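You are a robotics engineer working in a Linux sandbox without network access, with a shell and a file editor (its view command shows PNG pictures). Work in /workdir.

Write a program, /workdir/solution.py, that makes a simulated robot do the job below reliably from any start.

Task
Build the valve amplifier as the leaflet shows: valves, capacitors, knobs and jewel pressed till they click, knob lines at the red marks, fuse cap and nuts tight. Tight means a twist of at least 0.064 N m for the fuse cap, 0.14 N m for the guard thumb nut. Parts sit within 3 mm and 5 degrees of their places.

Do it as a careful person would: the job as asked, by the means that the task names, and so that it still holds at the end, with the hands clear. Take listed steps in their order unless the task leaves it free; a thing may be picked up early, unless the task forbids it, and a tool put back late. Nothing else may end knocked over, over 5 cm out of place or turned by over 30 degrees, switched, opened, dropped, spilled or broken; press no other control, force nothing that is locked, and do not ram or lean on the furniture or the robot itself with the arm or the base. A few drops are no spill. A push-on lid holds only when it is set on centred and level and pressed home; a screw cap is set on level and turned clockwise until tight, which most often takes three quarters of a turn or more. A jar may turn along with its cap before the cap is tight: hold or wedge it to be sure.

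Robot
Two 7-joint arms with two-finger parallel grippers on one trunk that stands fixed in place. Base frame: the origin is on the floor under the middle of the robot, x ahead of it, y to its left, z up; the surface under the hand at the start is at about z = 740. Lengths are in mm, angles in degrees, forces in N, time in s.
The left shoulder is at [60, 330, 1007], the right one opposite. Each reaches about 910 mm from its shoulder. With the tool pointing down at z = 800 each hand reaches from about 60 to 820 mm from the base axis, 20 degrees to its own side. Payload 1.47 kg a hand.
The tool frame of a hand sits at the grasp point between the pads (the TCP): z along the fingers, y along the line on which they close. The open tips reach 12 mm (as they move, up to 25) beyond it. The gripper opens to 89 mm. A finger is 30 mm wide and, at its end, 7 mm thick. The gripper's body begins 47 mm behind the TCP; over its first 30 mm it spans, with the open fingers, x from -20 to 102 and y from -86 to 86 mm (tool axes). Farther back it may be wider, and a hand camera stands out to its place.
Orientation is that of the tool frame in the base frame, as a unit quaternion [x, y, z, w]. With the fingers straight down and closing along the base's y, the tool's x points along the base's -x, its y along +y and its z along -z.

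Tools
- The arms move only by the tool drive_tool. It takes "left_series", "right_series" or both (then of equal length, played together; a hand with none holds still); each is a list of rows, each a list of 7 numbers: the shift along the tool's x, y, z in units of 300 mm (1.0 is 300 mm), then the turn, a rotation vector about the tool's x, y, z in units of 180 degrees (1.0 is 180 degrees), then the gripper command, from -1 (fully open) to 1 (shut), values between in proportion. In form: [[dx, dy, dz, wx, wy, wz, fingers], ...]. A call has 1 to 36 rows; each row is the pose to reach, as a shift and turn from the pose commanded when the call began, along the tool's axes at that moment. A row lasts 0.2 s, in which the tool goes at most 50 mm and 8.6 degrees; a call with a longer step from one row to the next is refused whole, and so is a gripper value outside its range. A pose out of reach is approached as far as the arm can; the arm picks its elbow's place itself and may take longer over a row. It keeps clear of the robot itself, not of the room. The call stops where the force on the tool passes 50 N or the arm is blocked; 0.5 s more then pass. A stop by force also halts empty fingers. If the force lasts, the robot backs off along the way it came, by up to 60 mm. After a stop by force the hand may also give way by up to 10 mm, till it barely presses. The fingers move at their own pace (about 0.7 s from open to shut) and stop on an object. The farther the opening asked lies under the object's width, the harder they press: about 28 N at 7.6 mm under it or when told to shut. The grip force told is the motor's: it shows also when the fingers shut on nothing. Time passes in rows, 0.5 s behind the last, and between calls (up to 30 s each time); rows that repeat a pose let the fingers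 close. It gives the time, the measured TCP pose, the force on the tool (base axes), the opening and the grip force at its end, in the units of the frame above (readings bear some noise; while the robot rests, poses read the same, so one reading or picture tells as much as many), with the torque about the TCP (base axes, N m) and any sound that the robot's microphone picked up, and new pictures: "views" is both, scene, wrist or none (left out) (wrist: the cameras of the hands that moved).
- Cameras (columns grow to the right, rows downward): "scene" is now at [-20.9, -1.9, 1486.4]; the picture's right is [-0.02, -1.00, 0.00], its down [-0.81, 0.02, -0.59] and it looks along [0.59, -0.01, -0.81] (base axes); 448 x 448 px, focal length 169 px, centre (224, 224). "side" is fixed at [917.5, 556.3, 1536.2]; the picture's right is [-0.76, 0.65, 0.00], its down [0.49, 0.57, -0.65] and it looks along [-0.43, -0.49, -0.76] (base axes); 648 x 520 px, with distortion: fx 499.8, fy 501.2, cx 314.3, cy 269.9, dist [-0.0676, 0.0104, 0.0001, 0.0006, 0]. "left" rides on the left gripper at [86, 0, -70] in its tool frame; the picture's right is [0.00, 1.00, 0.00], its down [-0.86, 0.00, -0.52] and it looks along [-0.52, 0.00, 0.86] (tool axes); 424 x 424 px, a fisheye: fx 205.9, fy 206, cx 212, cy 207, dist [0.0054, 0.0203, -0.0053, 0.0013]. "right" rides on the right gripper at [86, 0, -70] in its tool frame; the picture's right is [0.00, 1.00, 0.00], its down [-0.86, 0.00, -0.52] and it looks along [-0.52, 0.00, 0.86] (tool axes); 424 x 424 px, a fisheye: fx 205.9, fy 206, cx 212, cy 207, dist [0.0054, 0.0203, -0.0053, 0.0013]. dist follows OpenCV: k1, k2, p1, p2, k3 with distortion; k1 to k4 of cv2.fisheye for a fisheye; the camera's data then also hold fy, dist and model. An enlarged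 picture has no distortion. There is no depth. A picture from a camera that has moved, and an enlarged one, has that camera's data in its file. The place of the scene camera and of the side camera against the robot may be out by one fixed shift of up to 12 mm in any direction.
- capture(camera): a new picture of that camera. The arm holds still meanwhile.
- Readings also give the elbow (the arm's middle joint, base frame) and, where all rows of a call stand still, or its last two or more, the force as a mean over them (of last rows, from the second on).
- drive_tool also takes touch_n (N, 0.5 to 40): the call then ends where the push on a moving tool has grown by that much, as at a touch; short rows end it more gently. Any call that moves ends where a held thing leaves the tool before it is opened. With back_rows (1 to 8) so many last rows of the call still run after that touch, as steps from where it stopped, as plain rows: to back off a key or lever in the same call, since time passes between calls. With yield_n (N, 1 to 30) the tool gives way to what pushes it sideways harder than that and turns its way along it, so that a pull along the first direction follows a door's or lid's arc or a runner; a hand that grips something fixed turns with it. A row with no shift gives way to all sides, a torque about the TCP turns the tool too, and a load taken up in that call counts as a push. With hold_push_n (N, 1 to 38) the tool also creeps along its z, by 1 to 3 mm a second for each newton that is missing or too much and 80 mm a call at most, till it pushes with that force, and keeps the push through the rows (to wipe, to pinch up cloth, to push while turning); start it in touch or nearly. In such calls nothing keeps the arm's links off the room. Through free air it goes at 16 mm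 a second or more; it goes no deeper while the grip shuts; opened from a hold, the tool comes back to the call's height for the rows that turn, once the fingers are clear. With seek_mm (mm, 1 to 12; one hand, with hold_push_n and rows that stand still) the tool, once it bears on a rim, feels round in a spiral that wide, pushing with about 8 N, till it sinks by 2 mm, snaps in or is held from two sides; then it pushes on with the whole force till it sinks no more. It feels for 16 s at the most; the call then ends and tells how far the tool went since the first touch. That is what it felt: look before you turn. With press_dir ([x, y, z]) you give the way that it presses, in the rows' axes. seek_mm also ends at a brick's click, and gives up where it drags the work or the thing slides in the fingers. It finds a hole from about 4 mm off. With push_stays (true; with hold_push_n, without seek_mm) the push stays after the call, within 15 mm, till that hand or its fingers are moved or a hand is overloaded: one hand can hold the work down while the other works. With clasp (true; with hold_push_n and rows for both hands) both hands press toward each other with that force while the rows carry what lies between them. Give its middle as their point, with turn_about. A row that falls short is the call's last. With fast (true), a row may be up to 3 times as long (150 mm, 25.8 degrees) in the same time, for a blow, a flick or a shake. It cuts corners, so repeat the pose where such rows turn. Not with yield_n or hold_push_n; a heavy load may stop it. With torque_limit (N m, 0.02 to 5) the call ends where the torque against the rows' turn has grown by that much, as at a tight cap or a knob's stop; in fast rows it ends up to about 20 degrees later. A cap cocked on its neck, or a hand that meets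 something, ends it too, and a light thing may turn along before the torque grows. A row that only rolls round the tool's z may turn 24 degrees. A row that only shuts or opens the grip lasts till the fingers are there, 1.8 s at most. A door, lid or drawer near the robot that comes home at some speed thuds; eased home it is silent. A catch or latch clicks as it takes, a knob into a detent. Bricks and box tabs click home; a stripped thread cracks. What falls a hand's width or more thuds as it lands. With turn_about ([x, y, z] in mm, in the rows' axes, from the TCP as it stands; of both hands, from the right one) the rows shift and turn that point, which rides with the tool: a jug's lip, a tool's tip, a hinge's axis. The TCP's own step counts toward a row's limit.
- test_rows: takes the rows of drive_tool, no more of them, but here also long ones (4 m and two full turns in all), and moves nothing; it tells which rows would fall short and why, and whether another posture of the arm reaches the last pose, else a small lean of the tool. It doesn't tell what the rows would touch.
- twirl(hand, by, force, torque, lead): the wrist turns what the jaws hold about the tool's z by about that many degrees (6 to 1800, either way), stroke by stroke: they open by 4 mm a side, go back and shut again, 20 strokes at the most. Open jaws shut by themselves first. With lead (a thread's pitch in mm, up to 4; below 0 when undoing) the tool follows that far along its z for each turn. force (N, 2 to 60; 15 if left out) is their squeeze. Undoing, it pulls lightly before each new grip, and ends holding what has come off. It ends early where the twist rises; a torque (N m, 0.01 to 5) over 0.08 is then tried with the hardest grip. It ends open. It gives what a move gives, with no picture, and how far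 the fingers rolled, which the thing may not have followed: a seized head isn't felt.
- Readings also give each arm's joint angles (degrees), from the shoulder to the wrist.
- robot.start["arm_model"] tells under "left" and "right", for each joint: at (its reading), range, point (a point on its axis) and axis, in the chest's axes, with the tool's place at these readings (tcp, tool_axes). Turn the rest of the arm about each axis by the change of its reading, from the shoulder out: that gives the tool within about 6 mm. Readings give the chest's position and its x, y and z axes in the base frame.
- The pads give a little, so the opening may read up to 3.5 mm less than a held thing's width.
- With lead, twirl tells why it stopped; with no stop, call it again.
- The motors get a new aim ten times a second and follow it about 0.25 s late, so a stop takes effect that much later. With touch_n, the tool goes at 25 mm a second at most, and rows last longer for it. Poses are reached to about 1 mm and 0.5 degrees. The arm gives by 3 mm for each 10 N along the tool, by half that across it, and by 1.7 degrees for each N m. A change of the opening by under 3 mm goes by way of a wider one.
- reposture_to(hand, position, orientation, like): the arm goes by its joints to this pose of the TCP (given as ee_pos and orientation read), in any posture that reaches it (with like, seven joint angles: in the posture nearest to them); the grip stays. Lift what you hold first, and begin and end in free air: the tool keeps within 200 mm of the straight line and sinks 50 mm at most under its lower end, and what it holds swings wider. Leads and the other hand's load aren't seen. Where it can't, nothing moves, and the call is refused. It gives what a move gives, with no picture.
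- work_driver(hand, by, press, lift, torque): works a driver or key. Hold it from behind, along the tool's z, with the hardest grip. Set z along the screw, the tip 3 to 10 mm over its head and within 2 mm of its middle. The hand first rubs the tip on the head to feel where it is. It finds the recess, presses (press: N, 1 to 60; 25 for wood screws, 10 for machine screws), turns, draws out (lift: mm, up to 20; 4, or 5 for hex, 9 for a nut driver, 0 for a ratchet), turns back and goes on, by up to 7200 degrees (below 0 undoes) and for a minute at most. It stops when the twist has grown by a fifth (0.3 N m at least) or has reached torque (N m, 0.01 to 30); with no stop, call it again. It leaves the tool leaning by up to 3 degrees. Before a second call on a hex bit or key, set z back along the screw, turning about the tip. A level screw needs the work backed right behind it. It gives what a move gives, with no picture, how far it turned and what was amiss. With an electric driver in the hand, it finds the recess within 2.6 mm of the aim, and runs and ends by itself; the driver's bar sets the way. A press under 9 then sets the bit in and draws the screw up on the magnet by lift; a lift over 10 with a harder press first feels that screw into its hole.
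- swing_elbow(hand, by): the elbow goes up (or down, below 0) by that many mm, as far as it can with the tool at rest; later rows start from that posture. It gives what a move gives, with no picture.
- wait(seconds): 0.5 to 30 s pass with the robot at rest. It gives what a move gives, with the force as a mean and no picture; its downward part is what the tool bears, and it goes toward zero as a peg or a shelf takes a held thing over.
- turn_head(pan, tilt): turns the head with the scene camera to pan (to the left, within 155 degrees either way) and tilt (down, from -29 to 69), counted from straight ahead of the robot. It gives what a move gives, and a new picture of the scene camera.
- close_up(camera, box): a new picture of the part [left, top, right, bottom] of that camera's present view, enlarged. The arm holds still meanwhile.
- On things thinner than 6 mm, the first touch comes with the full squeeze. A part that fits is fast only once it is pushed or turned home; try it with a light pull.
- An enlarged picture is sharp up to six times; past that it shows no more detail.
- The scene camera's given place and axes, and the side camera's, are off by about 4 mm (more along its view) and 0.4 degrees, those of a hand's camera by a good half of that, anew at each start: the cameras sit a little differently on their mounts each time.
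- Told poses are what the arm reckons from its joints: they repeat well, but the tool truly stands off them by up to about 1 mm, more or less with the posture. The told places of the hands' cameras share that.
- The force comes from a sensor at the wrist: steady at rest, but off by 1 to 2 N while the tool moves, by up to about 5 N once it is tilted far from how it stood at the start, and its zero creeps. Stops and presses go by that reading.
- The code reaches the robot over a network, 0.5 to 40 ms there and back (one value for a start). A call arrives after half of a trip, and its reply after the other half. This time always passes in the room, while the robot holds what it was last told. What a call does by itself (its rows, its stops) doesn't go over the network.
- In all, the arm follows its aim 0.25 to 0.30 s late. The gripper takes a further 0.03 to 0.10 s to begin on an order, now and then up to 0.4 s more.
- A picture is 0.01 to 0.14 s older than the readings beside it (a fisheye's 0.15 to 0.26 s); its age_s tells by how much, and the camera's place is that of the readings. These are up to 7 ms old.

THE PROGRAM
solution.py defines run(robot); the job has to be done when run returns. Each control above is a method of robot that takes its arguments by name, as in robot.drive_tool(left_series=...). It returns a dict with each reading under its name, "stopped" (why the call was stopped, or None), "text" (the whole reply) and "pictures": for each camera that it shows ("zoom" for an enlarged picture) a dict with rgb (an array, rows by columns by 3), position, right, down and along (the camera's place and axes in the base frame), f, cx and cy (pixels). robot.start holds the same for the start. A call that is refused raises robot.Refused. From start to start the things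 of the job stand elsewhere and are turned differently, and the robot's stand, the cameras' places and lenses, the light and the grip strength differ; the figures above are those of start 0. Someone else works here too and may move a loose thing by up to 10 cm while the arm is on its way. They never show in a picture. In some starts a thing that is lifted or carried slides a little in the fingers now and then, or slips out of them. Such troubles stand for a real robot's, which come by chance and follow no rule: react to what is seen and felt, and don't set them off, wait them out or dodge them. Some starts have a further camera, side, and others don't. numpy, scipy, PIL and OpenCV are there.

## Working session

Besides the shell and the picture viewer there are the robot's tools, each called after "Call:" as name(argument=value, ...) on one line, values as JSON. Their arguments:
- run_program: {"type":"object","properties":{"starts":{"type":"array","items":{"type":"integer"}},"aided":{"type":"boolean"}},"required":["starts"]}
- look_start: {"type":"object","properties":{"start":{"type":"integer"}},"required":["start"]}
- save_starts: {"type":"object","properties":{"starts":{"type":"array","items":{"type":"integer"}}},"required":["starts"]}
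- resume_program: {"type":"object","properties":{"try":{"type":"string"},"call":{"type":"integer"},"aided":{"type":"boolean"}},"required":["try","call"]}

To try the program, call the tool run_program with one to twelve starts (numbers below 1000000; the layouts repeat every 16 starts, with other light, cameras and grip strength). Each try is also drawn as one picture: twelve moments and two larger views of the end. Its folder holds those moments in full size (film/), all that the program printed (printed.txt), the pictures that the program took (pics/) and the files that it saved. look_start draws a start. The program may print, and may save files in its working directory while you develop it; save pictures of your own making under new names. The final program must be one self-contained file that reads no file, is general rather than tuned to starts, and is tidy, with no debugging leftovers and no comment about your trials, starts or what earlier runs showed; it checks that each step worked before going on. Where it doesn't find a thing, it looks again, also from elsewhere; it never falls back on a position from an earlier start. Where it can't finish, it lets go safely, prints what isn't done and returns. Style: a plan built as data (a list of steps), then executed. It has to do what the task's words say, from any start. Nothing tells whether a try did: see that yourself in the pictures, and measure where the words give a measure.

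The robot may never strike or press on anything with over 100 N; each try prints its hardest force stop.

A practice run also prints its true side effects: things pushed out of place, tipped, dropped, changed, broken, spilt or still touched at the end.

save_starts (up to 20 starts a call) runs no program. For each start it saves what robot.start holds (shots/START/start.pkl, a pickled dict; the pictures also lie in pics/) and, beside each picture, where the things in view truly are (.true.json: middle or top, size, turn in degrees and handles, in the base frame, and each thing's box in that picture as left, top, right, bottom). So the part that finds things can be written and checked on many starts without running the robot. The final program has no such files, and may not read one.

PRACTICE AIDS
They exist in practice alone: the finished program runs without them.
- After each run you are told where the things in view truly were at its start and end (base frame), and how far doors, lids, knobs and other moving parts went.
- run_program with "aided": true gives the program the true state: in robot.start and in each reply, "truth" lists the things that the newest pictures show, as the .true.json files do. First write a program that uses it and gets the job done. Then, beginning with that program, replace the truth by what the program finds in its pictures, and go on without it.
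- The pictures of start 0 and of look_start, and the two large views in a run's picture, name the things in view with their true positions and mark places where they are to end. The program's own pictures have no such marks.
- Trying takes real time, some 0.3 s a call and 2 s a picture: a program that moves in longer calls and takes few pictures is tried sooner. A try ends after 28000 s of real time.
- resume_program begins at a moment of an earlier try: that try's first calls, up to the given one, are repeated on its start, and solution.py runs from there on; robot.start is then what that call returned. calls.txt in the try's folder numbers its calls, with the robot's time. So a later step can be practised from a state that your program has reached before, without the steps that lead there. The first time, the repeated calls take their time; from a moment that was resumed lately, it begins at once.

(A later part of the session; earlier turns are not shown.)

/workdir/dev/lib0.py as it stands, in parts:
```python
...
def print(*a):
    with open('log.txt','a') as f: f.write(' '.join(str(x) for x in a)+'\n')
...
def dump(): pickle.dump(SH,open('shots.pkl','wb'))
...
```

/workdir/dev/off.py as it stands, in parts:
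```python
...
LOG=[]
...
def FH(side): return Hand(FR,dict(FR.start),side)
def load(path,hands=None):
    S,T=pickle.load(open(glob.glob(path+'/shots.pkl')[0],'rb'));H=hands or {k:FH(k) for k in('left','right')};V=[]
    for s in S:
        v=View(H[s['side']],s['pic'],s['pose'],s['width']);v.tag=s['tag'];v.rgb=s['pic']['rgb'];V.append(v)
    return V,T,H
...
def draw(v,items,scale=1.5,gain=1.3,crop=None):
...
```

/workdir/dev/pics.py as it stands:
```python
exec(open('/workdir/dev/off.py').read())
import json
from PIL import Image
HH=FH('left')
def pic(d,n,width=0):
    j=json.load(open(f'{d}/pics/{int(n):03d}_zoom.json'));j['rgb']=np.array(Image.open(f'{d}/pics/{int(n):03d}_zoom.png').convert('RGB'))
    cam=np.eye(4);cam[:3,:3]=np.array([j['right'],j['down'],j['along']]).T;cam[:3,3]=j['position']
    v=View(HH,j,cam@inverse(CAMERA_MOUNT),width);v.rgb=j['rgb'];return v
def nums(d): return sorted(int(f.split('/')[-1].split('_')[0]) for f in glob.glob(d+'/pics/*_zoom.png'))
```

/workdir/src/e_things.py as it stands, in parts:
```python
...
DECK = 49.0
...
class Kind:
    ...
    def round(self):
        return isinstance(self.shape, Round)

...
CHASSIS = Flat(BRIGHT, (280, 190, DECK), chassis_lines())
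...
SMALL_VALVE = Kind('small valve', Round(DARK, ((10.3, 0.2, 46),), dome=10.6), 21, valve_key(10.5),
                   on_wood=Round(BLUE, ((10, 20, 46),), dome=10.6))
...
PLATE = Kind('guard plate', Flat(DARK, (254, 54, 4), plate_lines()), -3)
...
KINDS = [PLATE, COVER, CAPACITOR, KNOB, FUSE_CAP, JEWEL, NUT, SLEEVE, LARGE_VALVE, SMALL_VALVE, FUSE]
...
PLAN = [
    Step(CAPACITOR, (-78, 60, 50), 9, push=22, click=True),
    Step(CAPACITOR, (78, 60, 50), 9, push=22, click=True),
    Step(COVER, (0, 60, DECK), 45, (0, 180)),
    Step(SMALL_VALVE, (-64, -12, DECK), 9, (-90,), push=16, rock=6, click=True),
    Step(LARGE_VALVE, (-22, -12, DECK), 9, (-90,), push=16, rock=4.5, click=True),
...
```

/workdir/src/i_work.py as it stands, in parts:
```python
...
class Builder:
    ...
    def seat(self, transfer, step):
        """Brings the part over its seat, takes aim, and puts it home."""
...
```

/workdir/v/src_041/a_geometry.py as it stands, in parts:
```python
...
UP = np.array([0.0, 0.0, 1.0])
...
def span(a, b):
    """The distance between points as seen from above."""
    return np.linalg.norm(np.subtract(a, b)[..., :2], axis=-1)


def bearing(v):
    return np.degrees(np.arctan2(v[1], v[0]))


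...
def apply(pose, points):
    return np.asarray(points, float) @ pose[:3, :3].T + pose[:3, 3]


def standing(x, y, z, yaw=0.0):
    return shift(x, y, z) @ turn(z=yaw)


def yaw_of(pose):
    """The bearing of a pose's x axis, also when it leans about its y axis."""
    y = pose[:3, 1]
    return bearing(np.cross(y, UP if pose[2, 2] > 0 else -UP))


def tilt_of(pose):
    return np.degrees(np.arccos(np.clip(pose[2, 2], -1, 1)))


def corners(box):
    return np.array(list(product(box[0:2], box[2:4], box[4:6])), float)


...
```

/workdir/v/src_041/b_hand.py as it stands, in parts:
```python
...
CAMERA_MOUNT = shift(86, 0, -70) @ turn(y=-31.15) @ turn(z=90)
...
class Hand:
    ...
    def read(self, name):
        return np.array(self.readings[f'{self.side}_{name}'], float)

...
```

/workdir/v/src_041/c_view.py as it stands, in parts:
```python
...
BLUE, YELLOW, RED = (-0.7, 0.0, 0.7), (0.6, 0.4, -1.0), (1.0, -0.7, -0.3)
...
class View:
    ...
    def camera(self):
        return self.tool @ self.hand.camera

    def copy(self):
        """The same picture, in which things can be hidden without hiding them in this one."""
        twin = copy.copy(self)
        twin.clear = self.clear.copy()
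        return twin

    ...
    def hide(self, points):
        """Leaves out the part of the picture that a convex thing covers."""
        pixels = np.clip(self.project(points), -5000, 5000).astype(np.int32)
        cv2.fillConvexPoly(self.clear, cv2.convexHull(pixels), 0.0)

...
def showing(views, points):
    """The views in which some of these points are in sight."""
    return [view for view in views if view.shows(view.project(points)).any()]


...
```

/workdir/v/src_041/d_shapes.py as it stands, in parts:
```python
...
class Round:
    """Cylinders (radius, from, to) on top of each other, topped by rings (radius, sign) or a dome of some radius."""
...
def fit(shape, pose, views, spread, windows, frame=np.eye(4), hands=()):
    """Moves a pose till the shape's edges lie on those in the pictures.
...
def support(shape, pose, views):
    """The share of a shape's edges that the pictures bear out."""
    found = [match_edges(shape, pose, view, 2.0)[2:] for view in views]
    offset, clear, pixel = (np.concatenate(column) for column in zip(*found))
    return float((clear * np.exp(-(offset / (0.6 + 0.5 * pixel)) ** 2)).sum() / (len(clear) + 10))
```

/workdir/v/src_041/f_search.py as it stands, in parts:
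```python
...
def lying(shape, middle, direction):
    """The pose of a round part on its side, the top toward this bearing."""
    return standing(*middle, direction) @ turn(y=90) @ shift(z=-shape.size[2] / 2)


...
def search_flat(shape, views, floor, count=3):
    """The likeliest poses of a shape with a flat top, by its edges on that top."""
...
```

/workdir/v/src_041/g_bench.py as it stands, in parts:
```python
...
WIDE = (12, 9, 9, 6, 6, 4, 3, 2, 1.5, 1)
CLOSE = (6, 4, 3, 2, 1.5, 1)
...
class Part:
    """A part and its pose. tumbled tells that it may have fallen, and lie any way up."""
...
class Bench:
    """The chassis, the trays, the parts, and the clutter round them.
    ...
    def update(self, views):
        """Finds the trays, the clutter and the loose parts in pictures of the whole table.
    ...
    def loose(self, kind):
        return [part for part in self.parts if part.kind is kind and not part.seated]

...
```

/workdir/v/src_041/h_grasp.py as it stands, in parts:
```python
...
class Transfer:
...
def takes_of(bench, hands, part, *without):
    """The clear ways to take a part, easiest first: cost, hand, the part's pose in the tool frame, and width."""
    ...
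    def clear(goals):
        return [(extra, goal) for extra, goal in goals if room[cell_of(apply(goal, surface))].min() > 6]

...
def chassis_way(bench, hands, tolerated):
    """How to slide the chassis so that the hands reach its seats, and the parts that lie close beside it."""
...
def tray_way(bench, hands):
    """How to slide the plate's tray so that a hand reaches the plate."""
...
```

View /workdir/v/a97.png

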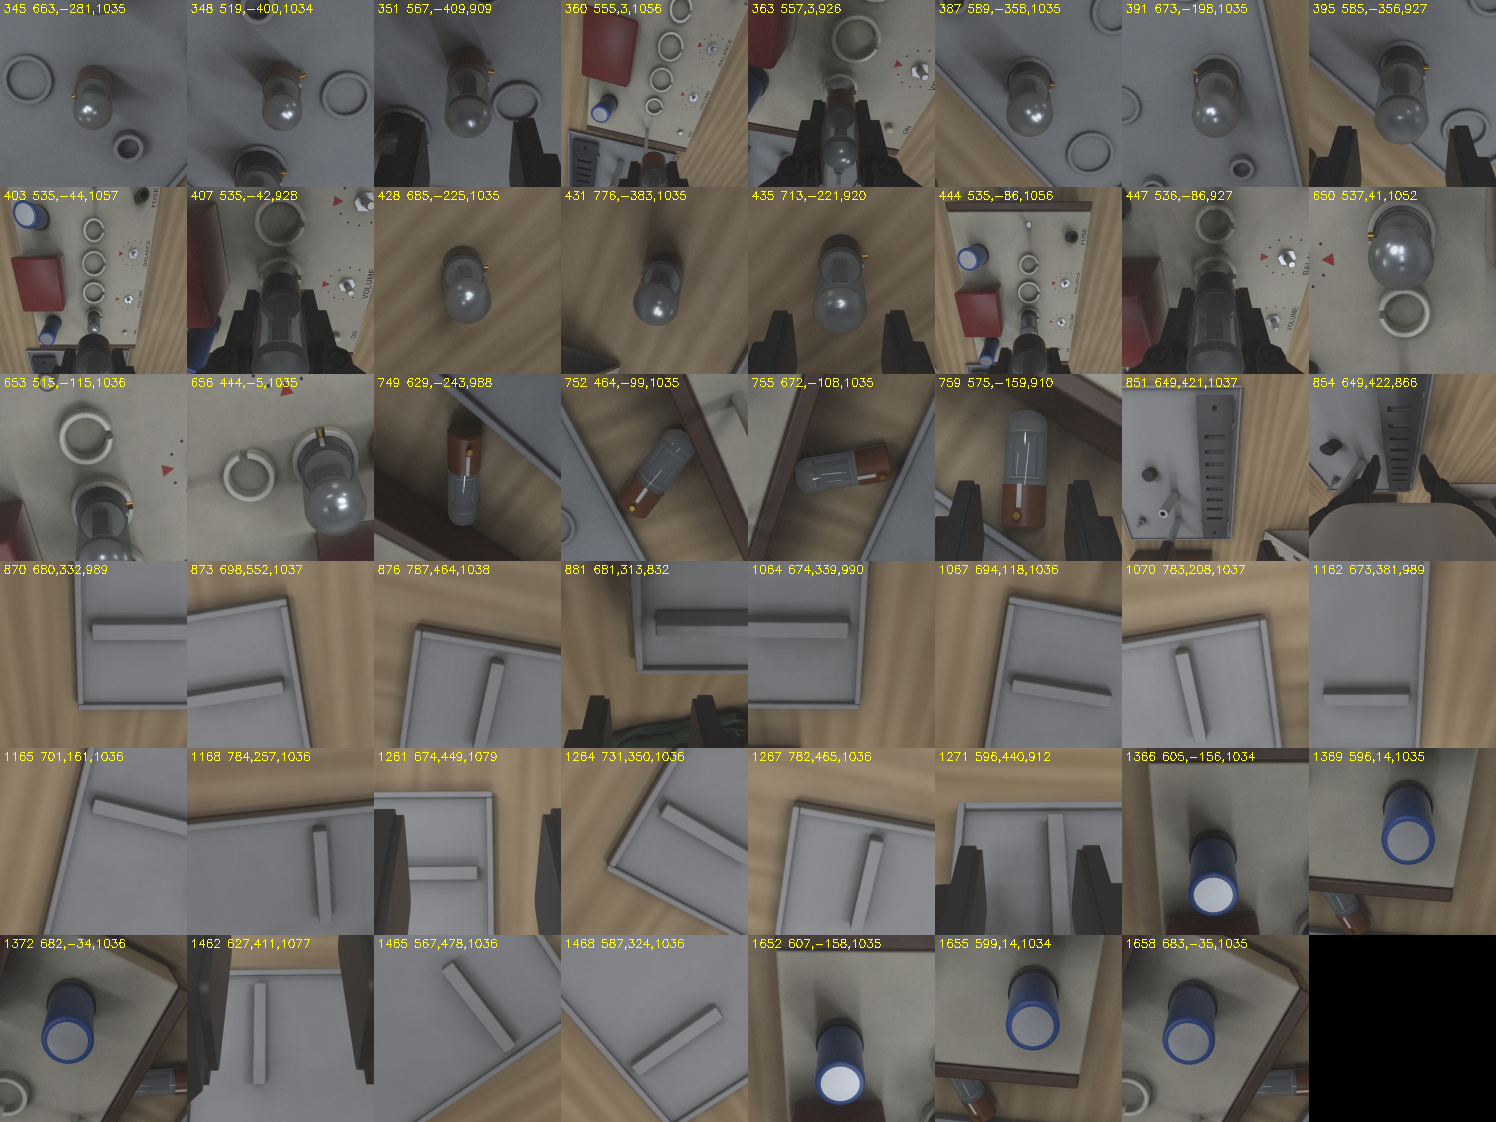

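View /workdir/v/a.png

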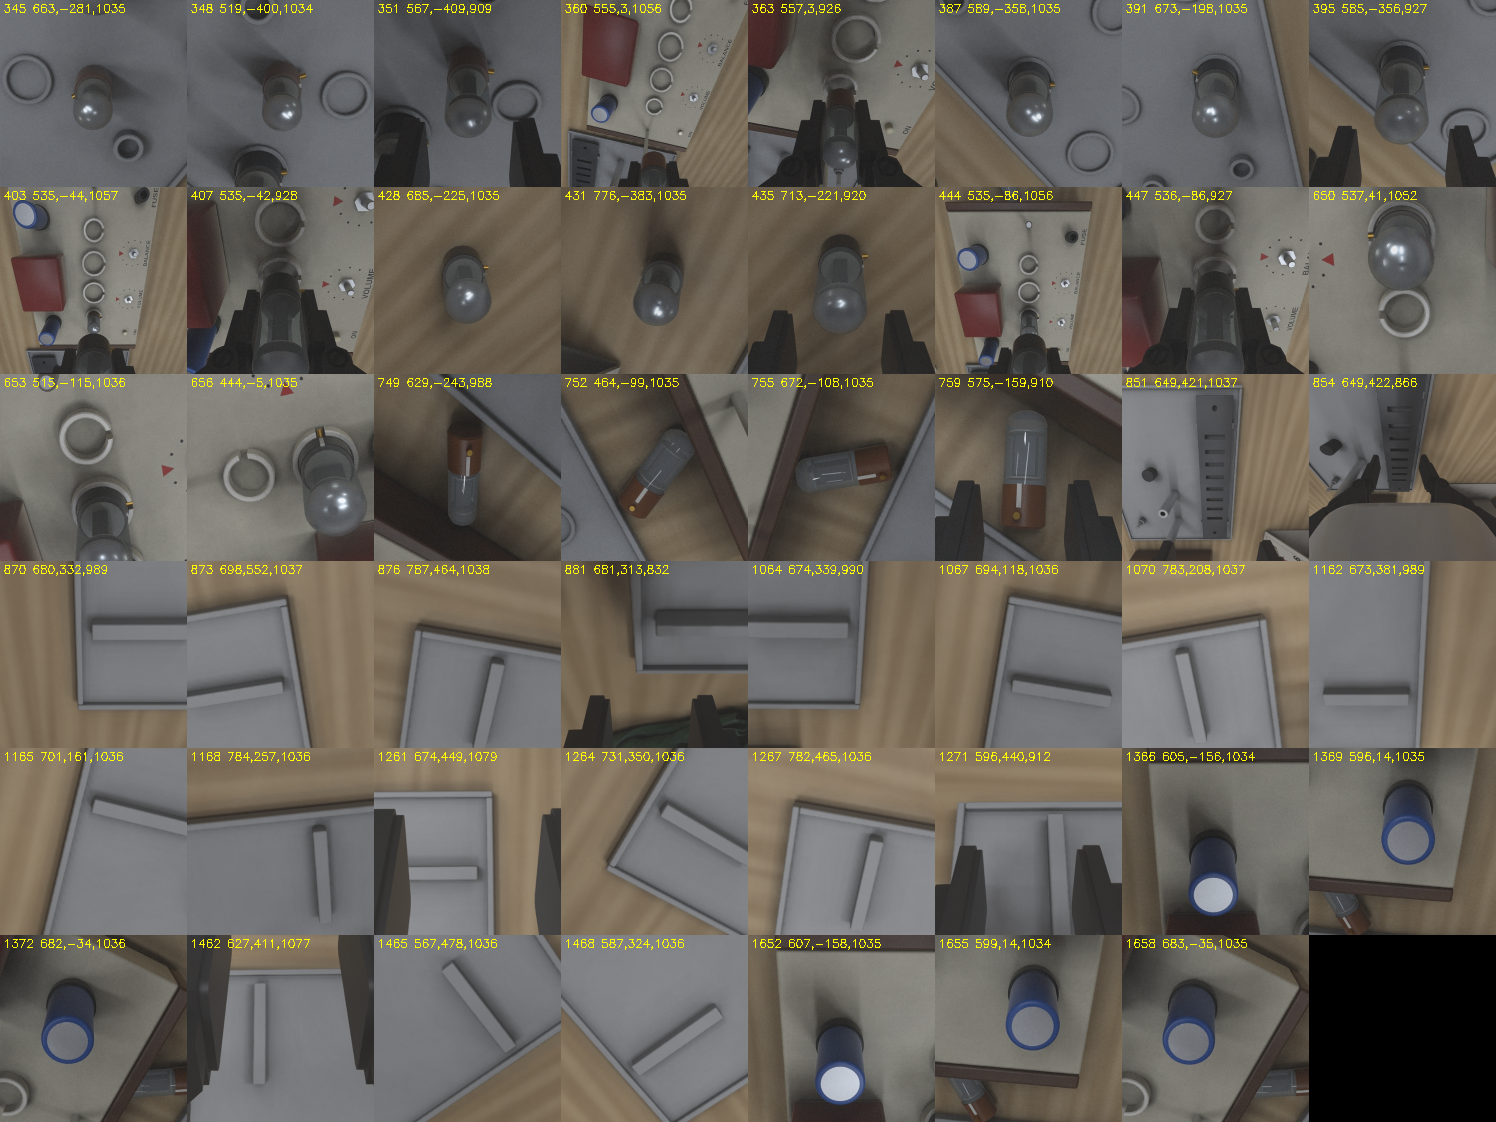

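```bash
cd /workdir && for r in 97 100; do ls runs/041_start$r/pics | grep zoom.png | sed 's/_zoom.png//' | sort -n | tr '\n' ' ' | cut -c1-1500; echo; done; cat > dev/t51.py <<'E'
exec(open('/workdir/dev/pics.py').read())
d='runs/041_start97';V=[pic(d,n,31) for n in (749,752,755,759)];K=SMALL_VALVE
HH.camera=CAMERA_MOUNT.copy()
for dirn in (30,120,210,300):
    pose=lying(K.shape,np.array([565,-147,750.3]),dirn)
    for sh in K.shape,K.on_wood:
        p=fit(sh,pose,V,(5,5,.15,0,0,8),WIDE);print(dirn,apply(p,UP*28),round(bearing(p[:3,2])),'dark',[round(support(K.shape,p,[v]),2) for v in V],'blue',[round(support(K.on_wood,p,[v]),2) for v in V])
E
OMP_NUM_THREADS=1 python3 dev/t51.py; sed -n '/^class Round/,/^def match_edges/p' src/d_shapes.py; sed -n '/^def match_edges/,/^def fit/p' src/d_shapes.py
```

```text
006 007 010 011 015 016 019 020 024 025 028 029 033 034 037 038 042 043 049 050 053 054 058 059 063 064 067 068 072 073 076 077 081 082 085 086 090 091 094 095 099 100 103 104 111 112 115 116 120 121 124 125 129 132 142 146 168 171 181 184 209 212 221 224 247 250 253 254 255 256 259 260 261 262 266 267 268 269 272 273 276 277 280 281 284 285 288 289 292 293 299 300 301 302 305 306 307 308 311 312 313 314 317 318 321 322 326 327 330 331 334 335 338 339 345 348 351 360 363 387 391 395 403 407 428 431 435 444 447 469 470 471 472 475 476 477 478 481 482 483 484 487 488 491 492 495 496 499 500 504 505 508 509 514 515 516 517 520 521 522 523 526 527 528 529 532 533 536 537 540 541 544 545 548 549 553 554 560 561 562 563 566 567 568 569 572 573 574 575 578 579 582 583 586 587 590 591 594 595 598 599 604 605 606 607 611 612 613 614 617 618 619 620 623 624 627 628 631 632 635 636 639 640 643 644 650 653 656 659 660 661 662 665 666 667 668 671 672 673 674 677 678 681 682 685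 686 690 691 694 695 698 699 704 705 706 707 710 711 712 713 716 717 718 719 722 723 726 727 730 731 734 735 738 739 742 743 749 752 755 759 763 764 765 766 769 770 771 772 775 776 777 778 781 782 785 786 789 790 793 794 798 799 802 803 808 809 810 811 814 815 816 817 820 821 822 823 826 827 830 831 834 835 838 839 842 843 846 847 851 854 870 873 876 881 887 888 889 890 893 894 895 896 899 900 901 902 905 906 909 910 913 914 917 918 921 922 925 926 931 932 933 934 937 938 939 940 943 944 945 946 949 950 953 954 957 

006 007 010 011 015 016 019 020 024 025 029 030 033 034 038 039 042 043 049 050 054 055 058 059 063 064 067 068 072 073 076 077 081 082 085 086 090 091 094 095 099 100 103 104 111 112 115 116 120 121 124 125 140 143 146 150 159 163 186 189 208 211 220 223 248 251 260 264 285 289 293 302 305 326 330 334 342 346 381 384 389 397 400 423 427 431 448 451 455 464 467 490 493 497 505 508 531 534 543 546 564 568 576 579 649 652 660 663 682 686 690 698 701 718 722 726 734 737 757 760 769 772 792 795 804 807 842 843 846 847 850 851 854 855 858 859 862 863 866 867 870 871 874 875 880 881 884 885 888 889 892 893 896 897 900 901 904 905 908 909 912 913 917 920 931 932 933 934 937 938 939 940 943 944 945 946 949 950 953 954 957 958 961 962 965 966 969 970 975 976 977 978 981 982 983 984 987 988 989 990 993 994 997 998 1001 1002 1006 1007 1010 1011 1014 1015 1020 1021 1022 1023 1026 1027 1028 1029 1032 1033 1034 1035 1038 1039 1042 1043 1046 1047 1050 1051 1054 1055 1058 1059 1064 1065 1066 1067 1070 1071 1072 1073 1076 1077 1078 1079 1082 1083 1086 1087 1090 1091 1094 1095 1098 1099 1103 1104 1109 1110 1111 1112 1115 1116 1117 1118 1121 1122 1123 1124 1127 1128 1131 1132 1135 1136 1139 1140 1143 1144 1147 1148 1153 1154 1155 1156 1159 1160 1161 1162 1165 1166 1167 1168 1171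 1172 1175 1176 1179 1180 1183 1184 1187 1188 1191 1192 1198 1199 1200 1201 1204 1205 1206 1207 1210 1211 1212 1213 1216 1217 1220 1221 1224 1225 1228 1229 1232 1233 1236 1237 1242 1243 1244 1245 1248 1249 1250 1251 1254

30 [ 558.33 -144.13  750.3 ] 43 dark [0.08, 0.11, 0.08, 0.05] blue [0.04, 0.04, 0.01, 0.03]
30 [ 565.59 -142.97  750.31] 32 dark [0.07, 0.04, 0.03, 0.05] blue [0.18, 0.1, 0.17, 0.0]
120 [ 568.55 -146.84  750.32] 122 dark [0.24, 0.38, 0.1, 0.07] blue [0.08, 0.21, 0.02, 0.24]
120 [ 568.92 -147.75  750.35] 121 dark [0.18, 0.3, 0.14, 0.07] blue [0.06, 0.33, 0.02, 0.18]
210 [ 570.27 -139.04  750.31] -150 dark [0.12, 0.1, 0.08, 0.14] blue [0.02, 0.0, 0.01, 0.01]
210 [ 566.56 -142.85  750.31] -151 dark [0.05, 0.07, 0.04, 0.06] blue [0.01, 0.12, 0.12, 0.17]
300 [ 569.94 -149.59  750.33] -58 dark [0.19, 0.29, 0.12, 0.13] blue [0.04, 0.09, 0.02, 0.02]
300 [ 560.88 -133.4   750.33] -64 dark [0.16, 0.14, 0.17, 0.14] blue [0.11, 0.21, 0.05, 0.16]
class Round:
    """Cylinders (radius, from, to) on top of each other, topped by rings (radius, sign) or a dome of some radius."""
    tone: tuple
    sections: tuple
    rings: tuple = ()
    dome: float = 0.0
    sign: int = 1

    @property
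    def size(self):
        return 2 * self.sections[0][0], 2 * self.sections[0][0], self.sections[-1][2] + self.dome

    def surface(self):
        return cylinder_points(self.size[0] / 2, self.size[2])

    @cached_property
    def lines(self):
        """The edges that stay in their place from wherever they are seen."""
        (foot, low, _), (head, _, top) = self.sections[0], self.sections[-1]
        found = [ring(0, 0, top, radius, sign) for radius, sign in self.rings]
        for radius, z, face in ((foot, low, -UP), (head, top, UP))[:1 if self.dome else 2]:
            for shown, hidden in ((face, AROUND), (AROUND, face)):
                rim = edge(radius * AROUND + z * UP, ALONG, AROUND + face, self.sign, shown, hidden)
                found.append(rim[::3 if radius < 4 else 1])
        return np.concatenate(found)

    def edges(self, eye):
        found, top = [self.lines], self.sections[-1][2]
        for radius, start, end in self.sections:
            grazing = np.degrees(np.arccos(radius / max(np.hypot(*eye[:2]), radius)))
            for outward in heading(bearing(eye) + np.array([-grazing, grazing])) if grazing > 30 else ():
                found.append(stroke(radius * outward + start * UP, radius * outward + end * UP, outward, self.sign,
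                                    int((end - start) / 6) + 3, shown=unit(eye - end * UP)))
            if end < top:
                found.append(edge(radius * AROUND + end * UP, ALONG, UP, self.sign, AROUND - 0.3 * unit(eye)))
        if self.dome:
            sight, sine = unit(eye - top * UP), self.dome / np.linalg.norm(eye - top * UP)
            across = unit(np.cross(sight, UP + 1e-3))
            normals = sine * sight + np.sqrt(1 - sine ** 2) * AROUND @ [across, np.cross(sight, across), sight]
            normals = normals[normals[:, 2] > 0]
            along = unit(np.cross(sight, normals))
            found.append(edge(top * UP + self.dome * normals, along, normals, self.sign, sight))
        return np.concatenate(found)


def edges_seen(shape, pose, view):
    """Points of a shape's edges that face the camera, the way across each as seen from there, and their signs."""
    eye = apply(inverse(pose), view.camera[:3, 3])
    points, along, outward, shown, hidden, signs = shape.edges(eye).transpose(1, 0, 2)
    sight = eye - points
    across = unit(np.cross(sight, along))
    across *= np.sign((across * outward).sum(1, keepdims=True))
    keep = ((shown * sight).sum(1) > 0) & ((hidden * sight).sum(1) <= 0)
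    return apply(pose, points[keep]), across[keep] @ pose[:3, :3].T, signs[keep, 0]


def match_edges(shape, pose, view, window):
def match_edges(shape, pose, view, window):
    """For each edge point in the picture: where it is, the way across, how far off the edge is, and how clear."""
    points, across, signs = edges_seen(shape, pose, view)
    keep = view.shows(view.project(points))
    points, across, signs = points[keep], across[keep], signs[keep]
    if not len(points):
        return points, across, signs, signs, signs
    pixel = np.linalg.norm(points - view.camera[:3, 3], axis=1) / view.f
    step = np.maximum(window / 12, pixel / 4)
    stops = np.arange(-16, 17)
    probes = points[:, None] + (step[:, None] * stops)[..., None] * across[:, None]
    profile = sample(view.colours, view.project(probes)) @ shape.tone
    drop = profile[:, :-4] - profile[:, 4:]
    drop = np.where(signs[:, None] == 0, abs(drop), drop * signs[:, None])
    rows, peak = np.arange(len(drop)), 1 + (drop * (1 - 0.5 * (stops[2:-2] / 14) ** 2))[:, 1:-1].argmax(1)
    before, at, after = (drop[rows, peak + k] for k in (-1, 0, 1))
    fine = np.clip((before - after) / np.minimum(2 * (before - 2 * at + after), -1e-6), -1, 1)
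    clear = np.clip(at / np.minimum(4 * step / pixel, 3) / 0.03 - 0.2, 0, 1) * (abs(peak - 14) < 13)
    return points, across, (peak - 14 + fine) * step, clear, pixel


def fit(shape, pose, views, spread, windows, frame=np.eye(4), hands=()):
```

View /workdir/runs/041_start100/film.png

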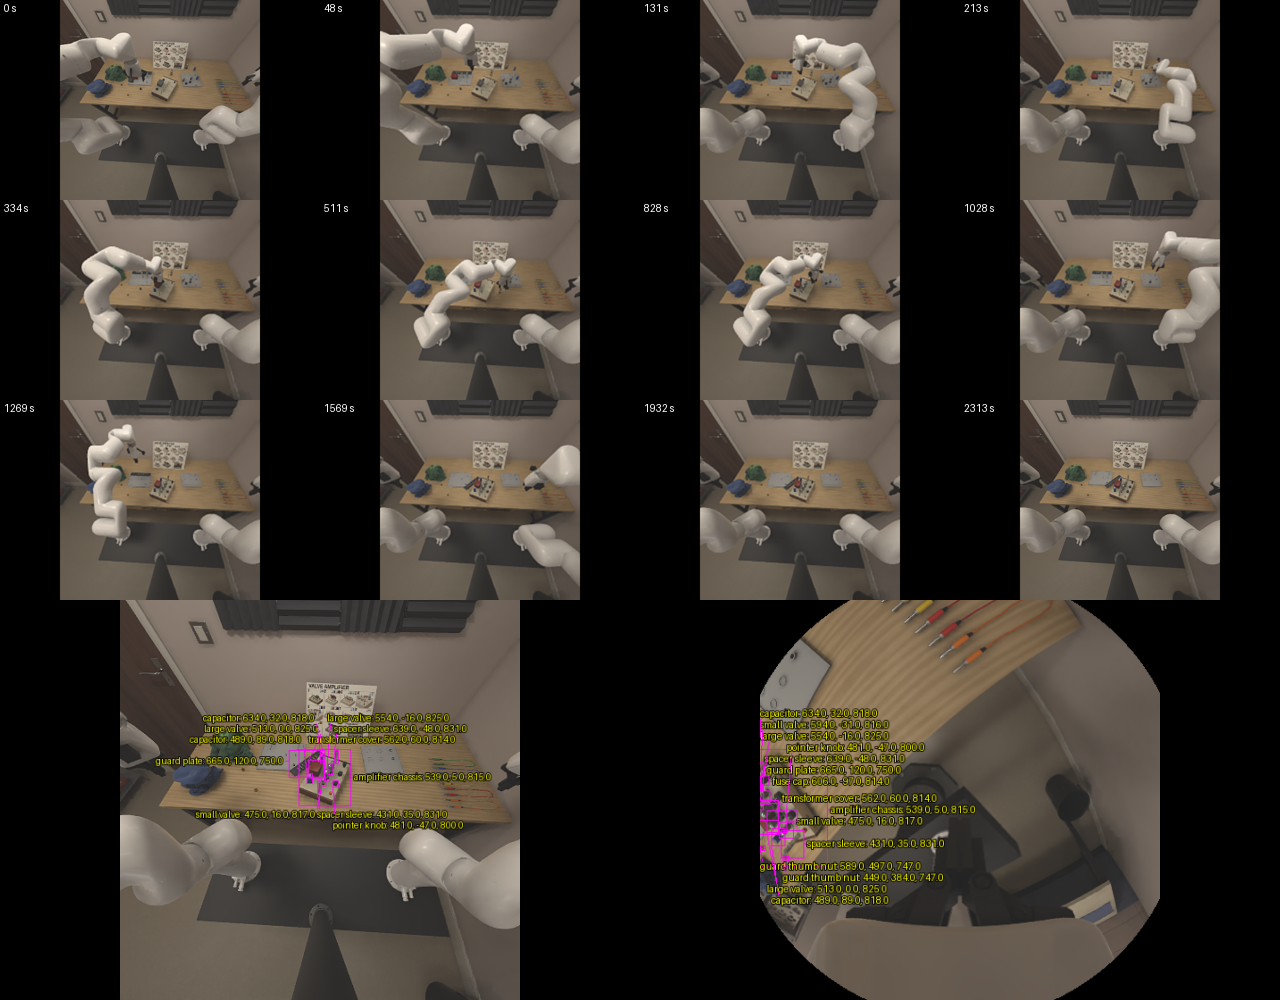

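```bash
cd /workdir && cat > dev/rp.py <<'E'
exec(open('/workdir/dev/pics.py').read())
HS={'right':FH('right'),'left':FH('left')};H=[HS['right'],HS['left']]
def sp(d,n,side,width=0):
    v=pic(d,n,width);v.hand=HS[side];return v
def surveys(d):
    N=nums(d);Z={n:json.load(open(f'{d}/pics/{n:03d}_zoom.json'))['position'] for n in N};S=[];cur=[]
    for n in N:
        z=Z[n]
        if abs(z[2]-1140)<6:
            if cur and z[1]<-300 and Z[cur[-1]][1]>0: S.append(cur);cur=[]
            cur.append(n)
        elif cur: S.append(cur);cur=[]
    return [[(n,'left' if Z[n][1]>0 else 'right') for n in s] for s in S+[cur] if len(s)>25]
def views(d,s): return [sp(d,n,side) for n,side in s]
def calibrated(d):
    f=f'v/cal_{d[5:]}.pkl'
    if not os.path.exists(f):
        S=surveys(d);V=views(d,S[0]);C=[n for n in nums(d) if n>S[0][-1][0]][:16]
        V+=[sp(d,n,'left' if k<8 else 'right') for k,n in enumerate(C)]
        ch=fit(CHASSIS,search_flat(CHASSIS,V[:36],0)[0],V,(9,9,0,0,0,3),WIDE,hands=H);pickle.dump((ch,[h.camera for h in H]),open(f,'wb'))
    ch,cams=pickle.load(open(f,'rb'))
    for h,c in zip(H,cams): h.camera=c
    return ch
def show(*keys):
    for l in LOG:
        if any(k in l for k in keys): print('   ',l)
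    LOG.clear()
E
cat > dev/t52.py <<'E'
exec(open('/workdir/dev/rp.py').read())
d='runs/041_start97';ch=calibrated(d);S=surveys(d);print(ch[:3,3],[(s[0][0],len(s)) for s in S])
K=SMALL_VALVE;V=[sp(d,n,'right',31) for n in (749,752,755,759)]
for dirn in (120,300):
    pose=lying(K.shape,np.array([565,-147,750.3]),dirn)
    for sh in K.shape,K.on_wood:
        p=fit(sh,pose,V,(5,5,.15,0,0,8),WIDE);print(dirn,apply(p,UP*28),round(bearing(p[:3,2])),'dark',[round(support(K.shape,p,[v]),2) for v in V],'blue',[round(support(K.on_wood,p,[v]),2) for v in V])
        if dirn==120 and sh is K.on_wood: true=p
cv2.imwrite('v/a97.png',np.hstack([cv2.resize(draw(v,[(K.shape,true)],1,2),(375,375)) for v in V]))
for s in S[:6]:
    W=showing(views(d,s),apply(true,UP*28)[None]);print(s[0][0],len(W),'dark',round(support(K.shape,true,W),2),[round(support(K.shape,true,[v]),2) for v in W],'blue',round(support(K.on_wood,true,W),2),[round(support(K.on_wood,true,[v]),2) for v in W])
B=Bench(ch);B.update(views(d,S[0]));show('small valve')
E
cat > dev/t53.py <<'E'
exec(open('/workdir/dev/rp.py').read())
d='runs/041_start100';calibrated(d);S=surveys(d);print([(s[0][0],len(s)) for s in S])
for s in S[1:4]:
    V=views(d,s);ch=fit(CHASSIS,standing(539,5,740,-22),V,(3,3,0,0,0,1),CLOSE);B=Bench(ch);B.upset=True
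    B.parts=[Part(st.kind,B.seat(st,st.facings[0]),True) for st in PLAN[:14]]
    B.update([v.copy() for v in V]);show('plate','nut');print([t[:3,3] for t in B.trays],[yaw_of(t) for t in B.trays])
    pickle.dump((B.chassis,B.trays,[(KINDS.index(p.kind),p.pose,p.seated) for p in B.parts],B.clutter),open(f'v/b100_{s[0][0]}.pkl','wb'))
    for p in B.loose(PLATE):
        print(p.middle,yaw_of(p.pose),tilt_of(p.pose),len(takes_of(B,H,p)),chassis_way(B,H,25),tray_way(B,H))
        W=sorted(V,key=lambda v:span(v.camera[:3,3],p.middle+(0,0,0)))[:4];cv2.imwrite(f'v/a100_{s[0][0]}.png',np.hstack([cv2.resize(draw(v,[(PLATE.shape,p.pose)],1,1.5),(375,375)) for v in W]))
E
export OMP_NUM_THREADS=1; (timeout 200 python3 dev/t53.py > v/o53.txt 2>&1 &); timeout 200 python3 dev/t52.py; sleep 3; cat v/o53.txt
```

```text
[545.77  21.37 740.  ] [(6, 36), (253, 48), (469, 48), (560, 48), (659, 48), (763, 48), (887, 48), (976, 48), (1075, 48), (1173, 48), (1277, 48), (1375, 48), (1474, 48), (1563, 48), (1661, 48)]
120 [ 566.98 -145.28  750.34] 119 dark [0.17, 0.21, 0.33, 0.27] blue [0.15, 0.14, 0.38, 0.16]
120 [ 567.94 -145.9   750.37] 121 dark [0.21, 0.36, 0.2, 0.08] blue [0.19, 0.32, 0.39, 0.27]
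300 [ 568.69 -146.94  750.32] -57 dark [0.34, 0.28, 0.24, 0.12] blue [0.08, 0.13, 0.06, 0.02]
300 [ 559.52 -131.59  750.35] -60 dark [0.17, 0.15, 0.15, 0.08] blue [0.23, 0.26, 0.26, 0.12]
6 6 dark 0.15 [0.07, 0.06, 0.2, 0.15, 0.06, 0.15] blue 0.33 [0.36, 0.28, 0.54, 0.26, 0.06, 0.17]
253 6 dark 0.2 [0.06, 0.2, 0.29, 0.19, 0.14, 0.09] blue 0.37 [0.53, 0.2, 0.51, 0.32, 0.09, 0.18]
469 8 dark 0.16 [0.05, 0.03, 0.07, 0.23, 0.18, 0.13, 0.17, 0.16] blue 0.44 [0.28, 0.38, 0.37, 0.63, 0.58, 0.3, 0.18, 0.17]
560 6 dark 0.17 [0.09, 0.05, 0.28, 0.18, 0.04, 0.14] blue 0.34 [0.34, 0.24, 0.57, 0.31, 0.05, 0.18]
659 6 dark 0.17 [0.07, 0.19, 0.17, 0.17, 0.15, 0.08] blue 0.33 [0.47, 0.19, 0.44, 0.23, 0.13, 0.17]
763 8 dark 0.16 [0.07, 0.05, 0.07, 0.22, 0.19, 0.12, 0.15, 0.15] blue 0.41 [0.31, 0.28, 0.34, 0.63, 0.6, 0.24, 0.15, 0.17]
    cands small valve 0.45 0.74[ 592 -327  774]0 0.39[ 780 -309  768]0 0.35[ 645 -276  774]0 0.34[ 585 -591  768]0
    found small valve 0.74 [ 592.03 -326.56  774.26] up 0
    cands small valve 0.36 0.39[ 779 -308  768]0 0.36[ 591 -344  756]90 0.35[ 584 -590  768]0 0.34[ 672 -321  756]90
    found small valve 0.39 [ 779.   -308.24  768.29] up 0
```

View /workdir/v/a97.png

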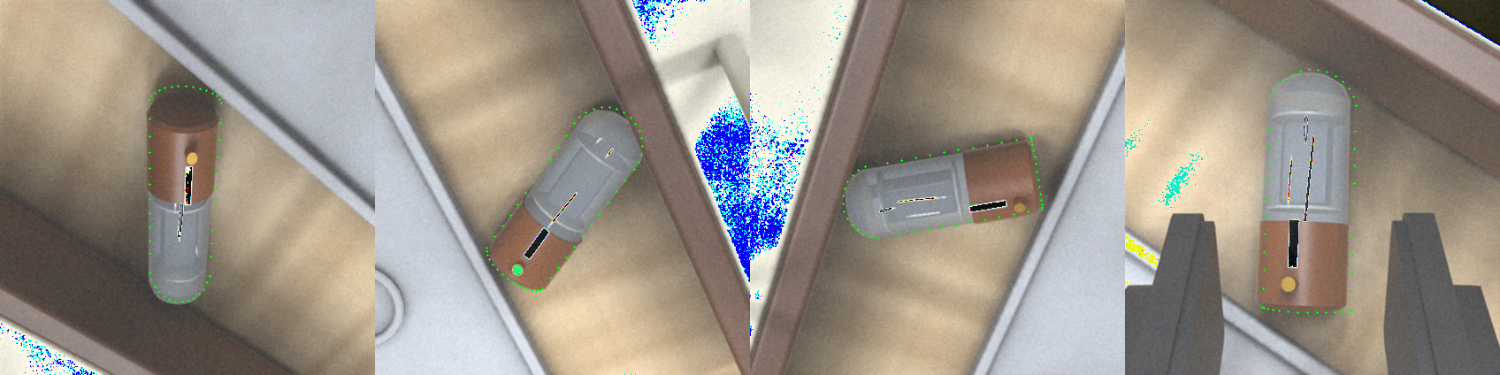

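```bash
cd /workdir && cat v/o53.txt; cat > dev/t54.py <<'E'
exec(open('/workdir/dev/rp.py').read())
d='runs/041_start97';ch=calibrated(d);S=surveys(d)
K=SMALL_VALVE;V=[sp(d,n,'right',31) for n in (749,752,755,759)]
pose=lying(K.shape,np.array([566,-146,750.3]),120)
W=[showing(views(d,s),apply(pose,UP*28)[None]) for s in S[:3]]
for w in W:
    for v in w: v.hide(apply(ch, corners((-135, 135, -92, 92, 30, DECK))))
for name,sh in dict(dark=K.shape,A=K.on_wood,A2=Round(BLUE,((9.5,20,46),),dome=9.8),B=Round(BLUE,((10.3,0.2,20),(10,20,46)),dome=10.3,sign=0),B2=Round(BLUE,((10.3,0.2,46),),dome=10.6,sign=0),
     C=Round((-1,.6,.4),((10.3,0.2,46),),dome=10.6,sign=0),D=Round((-1.4,1,.4),((10.3,0.2,46),),dome=10.6,sign=0),R=Round(RED,((10.3,0.2,20),))).items():
    o=''
    for vs in V,*W:
        p=fit(sh,pose,vs,(5,5,.15,0,0,8),CLOSE);o+=f' | {apply(p,UP*28)[:2].round(1)} {bearing(p[:3,2]):.0f} {support(sh,p,vs):.2f}'
        if vs is V: o+=str([round(support(sh,p,[v]),2) for v in V]);q=fit(sh,p,V,(5,5,5,5,5,8),CLOSE);o+=f' free {apply(q,UP*28).round(1)} t{tilt_of(q):.0f} {support(sh,q,V):.2f}'
    print(name,o)
E
OMP_NUM_THREADS=1 python3 dev/t54.py; cat v/o53.txt; ls v/a100*
```

```text
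[(6, 36), (842, 36), (931, 48), (1020, 48), (1109, 48), (1198, 48), (1286, 48), (1375, 48), (1464, 48), (1553, 48), (1642, 48), (1731, 48), (1819, 48), (1908, 48), (1997, 48), (2094, 48)]
    cands guard plate 0.25 0.68[769 295 757]0 0.68[769 295 757]0 0.60[769 295 758]1 0.60[769 295 758]1
    found guard plate 0.68 [769.11 295.45 757.1 ] up 0
    cands thumb nut 0.36 0.57[448 383 753]131 0.56[449 384 747]0 0.55[448 384 752]131 0.53[589 498 747]0
    found thumb nut 0.57 [448.21 382.68 752.83] lying 131
    found thumb nut 0.53 [588.95 497.7  747.01] up 0
[array([689.57, 295.26, 740.  ]), array([ 720.69, -338.8 ,  740.  ])] [np.float64(-89.94953354126446), np.float64(-176.727138615262)]
[769.11 295.45 757.1 ] 90.06368202962625 0.0 2 [0. 0. 0.] [0. 0. 0.]
    cands guard plate 0.25 0.56[638 131 750]5 0.56[638 131 750]5 0.56[638 131 750]5 0.56[638 131 750]5
    found guard plate 0.56 [637.61 130.74 750.44] up 5
    cands thumb nut 0.36 0.57[589 497 747]0 0.56[450 382 754]118 0.56[587 495 751]115 0.55[589 495 750]108
    found thumb nut 0.57 [588.93 497.04 747.01] up 0
    found thumb nut 0.56 [450.42 381.89 753.82] lying 118
[array([689.41, 295.38, 740.  ]), array([ 720.52, -338.99,  740.  ])] [np.float64(90.02704724637084), np.float64(3.311563064411391)]
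[637.61 130.74 750.44] 142.26915859575766 4.864854310623779 0 [0. 0. 0.] [0. 0. 0.]
    cands guard plate 0.25 0.56[637 131 750]5 0.56[637 131 750]5 0.56[637 131 750]5 0.56[637 131 750]5
    found guard plate 0.56 [637.48 130.65 750.15] up 5
    cands thumb nut 0.36 0.58[449 384 747]0 0.57[448 383 752]124 0.56[451 382 752]119 0.54[588 495 751]119
    found thumb nut 0.58 [449.26 384.12 747.07] up 0
    found thumb nut 0.54 [587.98 494.86 751.36] lying 119
[array([689.35, 295.24, 740.  ]), array([ 720.58, -338.82,  740.  ])] [np.float64(90.06033322400035), np.float64(3.268428974008137)]
[637.48 130.65 750.15] 142.30748167404272 4.669512307686217 0 [0. 0. 0.] [0. 0. 0.]
dark  | [ 567.1 -145.4] 119 0.28[0.15, 0.23, 0.33, 0.27] free [ 567.  -145.4  751.5] t89 0.30 | [ 565.6 -145.7] 122 0.35 | [ 565.9 -146.3] 122 0.37 | [ 565.3 -145.4] 122 0.33
A  | [ 567.9 -145.9] 121 0.34[0.19, 0.32, 0.39, 0.27] free [ 568.1 -145.9  751.6] t89 0.43 | [ 566.6 -146.2] 120 0.59 | [ 566.9 -146. ] 120 0.52 | [ 566.7 -146.1] 119 0.65
A2  | [ 567.6 -145.9] 120 0.33[0.13, 0.23, 0.37, 0.39] free [ 567.7 -146.   752.6] t88 0.43 | [ 566.4 -146. ] 119 0.55 | [ 566.7 -145.6] 120 0.50 | [ 566.6 -145.9] 119 0.60
B  | [ 567.6 -145.4] 121 0.32[0.27, 0.32, 0.38, 0.18] free [ 568.  -145.8  751.9] t90 0.38 | [ 566.8 -146.1] 121 0.62 | [ 567. -146.] 120 0.57 | [ 566.9 -146. ] 120 0.64
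B2  | [ 567.7 -145.3] 121 0.34[0.28, 0.37, 0.33, 0.2] free [ 567.7 -145.3  750.5] t90 0.34 | [ 566.4 -145.6] 121 0.57 | [ 566.4 -145.2] 120 0.51 | [ 566.6 -145.7] 120 0.60
C  | [ 567.7 -145.4] 121 0.36[0.27, 0.43, 0.36, 0.22] free [ 567.7 -145.4  750.6] t91 0.37 | [ 566.4 -145.6] 121 0.58 | [ 566.5 -145.1] 120 0.51 | [ 566.5 -145.6] 120 0.58
D  | [ 567.6 -145.4] 121 0.42[0.31, 0.48, 0.42, 0.25] free [ 567.6 -145.4  750.6] t92 0.43 | [ 566.4 -145.6] 121 0.60 | [ 566.5 -145.2] 120 0.52 | [ 566.5 -145.5] 121 0.60
R  | [ 568. -145.] 121 0.39[0.41, 0.42, 0.28, 0.21] free [ 567.5 -144.9  752.3] t86 0.40 | [ 566.  -146.5] 123 0.40 | [ 566.9 -145.9] 121 0.40 | [ 567.2 -146.4] 120 0.48
[(6, 36), (842, 36), (931, 48), (1020, 48), (1109, 48), (1198, 48), (1286, 48), (1375, 48), (1464, 48), (1553, 48), (1642, 48), (1731, 48), (1819, 48), (1908, 48), (1997, 48), (2094, 48)]
    cands guard plate 0.25 0.68[769 295 757]0 0.68[769 295 757]0 0.60[769 295 758]1 0.60[769 295 758]1
    found guard plate 0.68 [769.11 295.45 757.1 ] up 0
    cands thumb nut 0.36 0.57[448 383 753]131 0.56[449 384 747]0 0.55[448 384 752]131 0.53[589 498 747]0
    found thumb nut 0.57 [448.21 382.68 752.83] lying 131
    found thumb nut 0.53 [588.95 497.7  747.01] up 0
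[array([689.57, 295.26, 740.  ]), array([ 720.69, -338.8 ,  740.  ])] [np.float64(-89.94953354126446), np.float64(-176.727138615262)]
[769.11 295.45 757.1 ] 90.06368202962625 0.0 2 [0. 0. 0.] [0. 0. 0.]
    cands guard plate 0.25 0.56[638 131 750]5 0.56[638 131 750]5 0.56[638 131 750]5 0.56[638 131 750]5
    found guard plate 0.56 [637.61 130.74 750.44] up 5
    cands thumb nut 0.36 0.57[589 497 747]0 0.56[450 382 754]118 0.56[587 495 751]115 0.55[589 495 750]108
    found thumb nut 0.57 [588.93 497.04 747.01] up 0
    found thumb nut 0.56 [450.42 381.89 753.82] lying 118
[array([689.41, 295.38, 740.  ]), array([ 720.52, -338.99,  740.  ])] [np.float64(90.02704724637084), np.float64(3.311563064411391)]
[637.61 130.74 750.44] 142.26915859575766 4.864854310623779 0 [0. 0. 0.] [0. 0. 0.]
    cands guard plate 0.25 0.56[637 131 750]5 0.56[637 131 750]5 0.56[637 131 750]5 0.56[637 131 750]5
    found guard plate 0.56 [637.48 130.65 750.15] up 5
    cands thumb nut 0.36 0.58[449 384 747]0 0.57[448 383 752]124 0.56[451 382 752]119 0.54[588 495 751]119
    found thumb nut 0.58 [449.26 384.12 747.07] up 0
    found thumb nut 0.54 [587.98 494.86 751.36] lying 119
[array([689.35, 295.24, 740.  ]), array([ 720.58, -338.82,  740.  ])] [np.float64(90.06033322400035), np.float64(3.268428974008137)]
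[637.48 130.65 750.15] 142.30748167404272 4.669512307686217 0 [0. 0. 0.] [0. 0. 0.]
v/a100_1020.png
v/a100_842.png
v/a100_931.png
```

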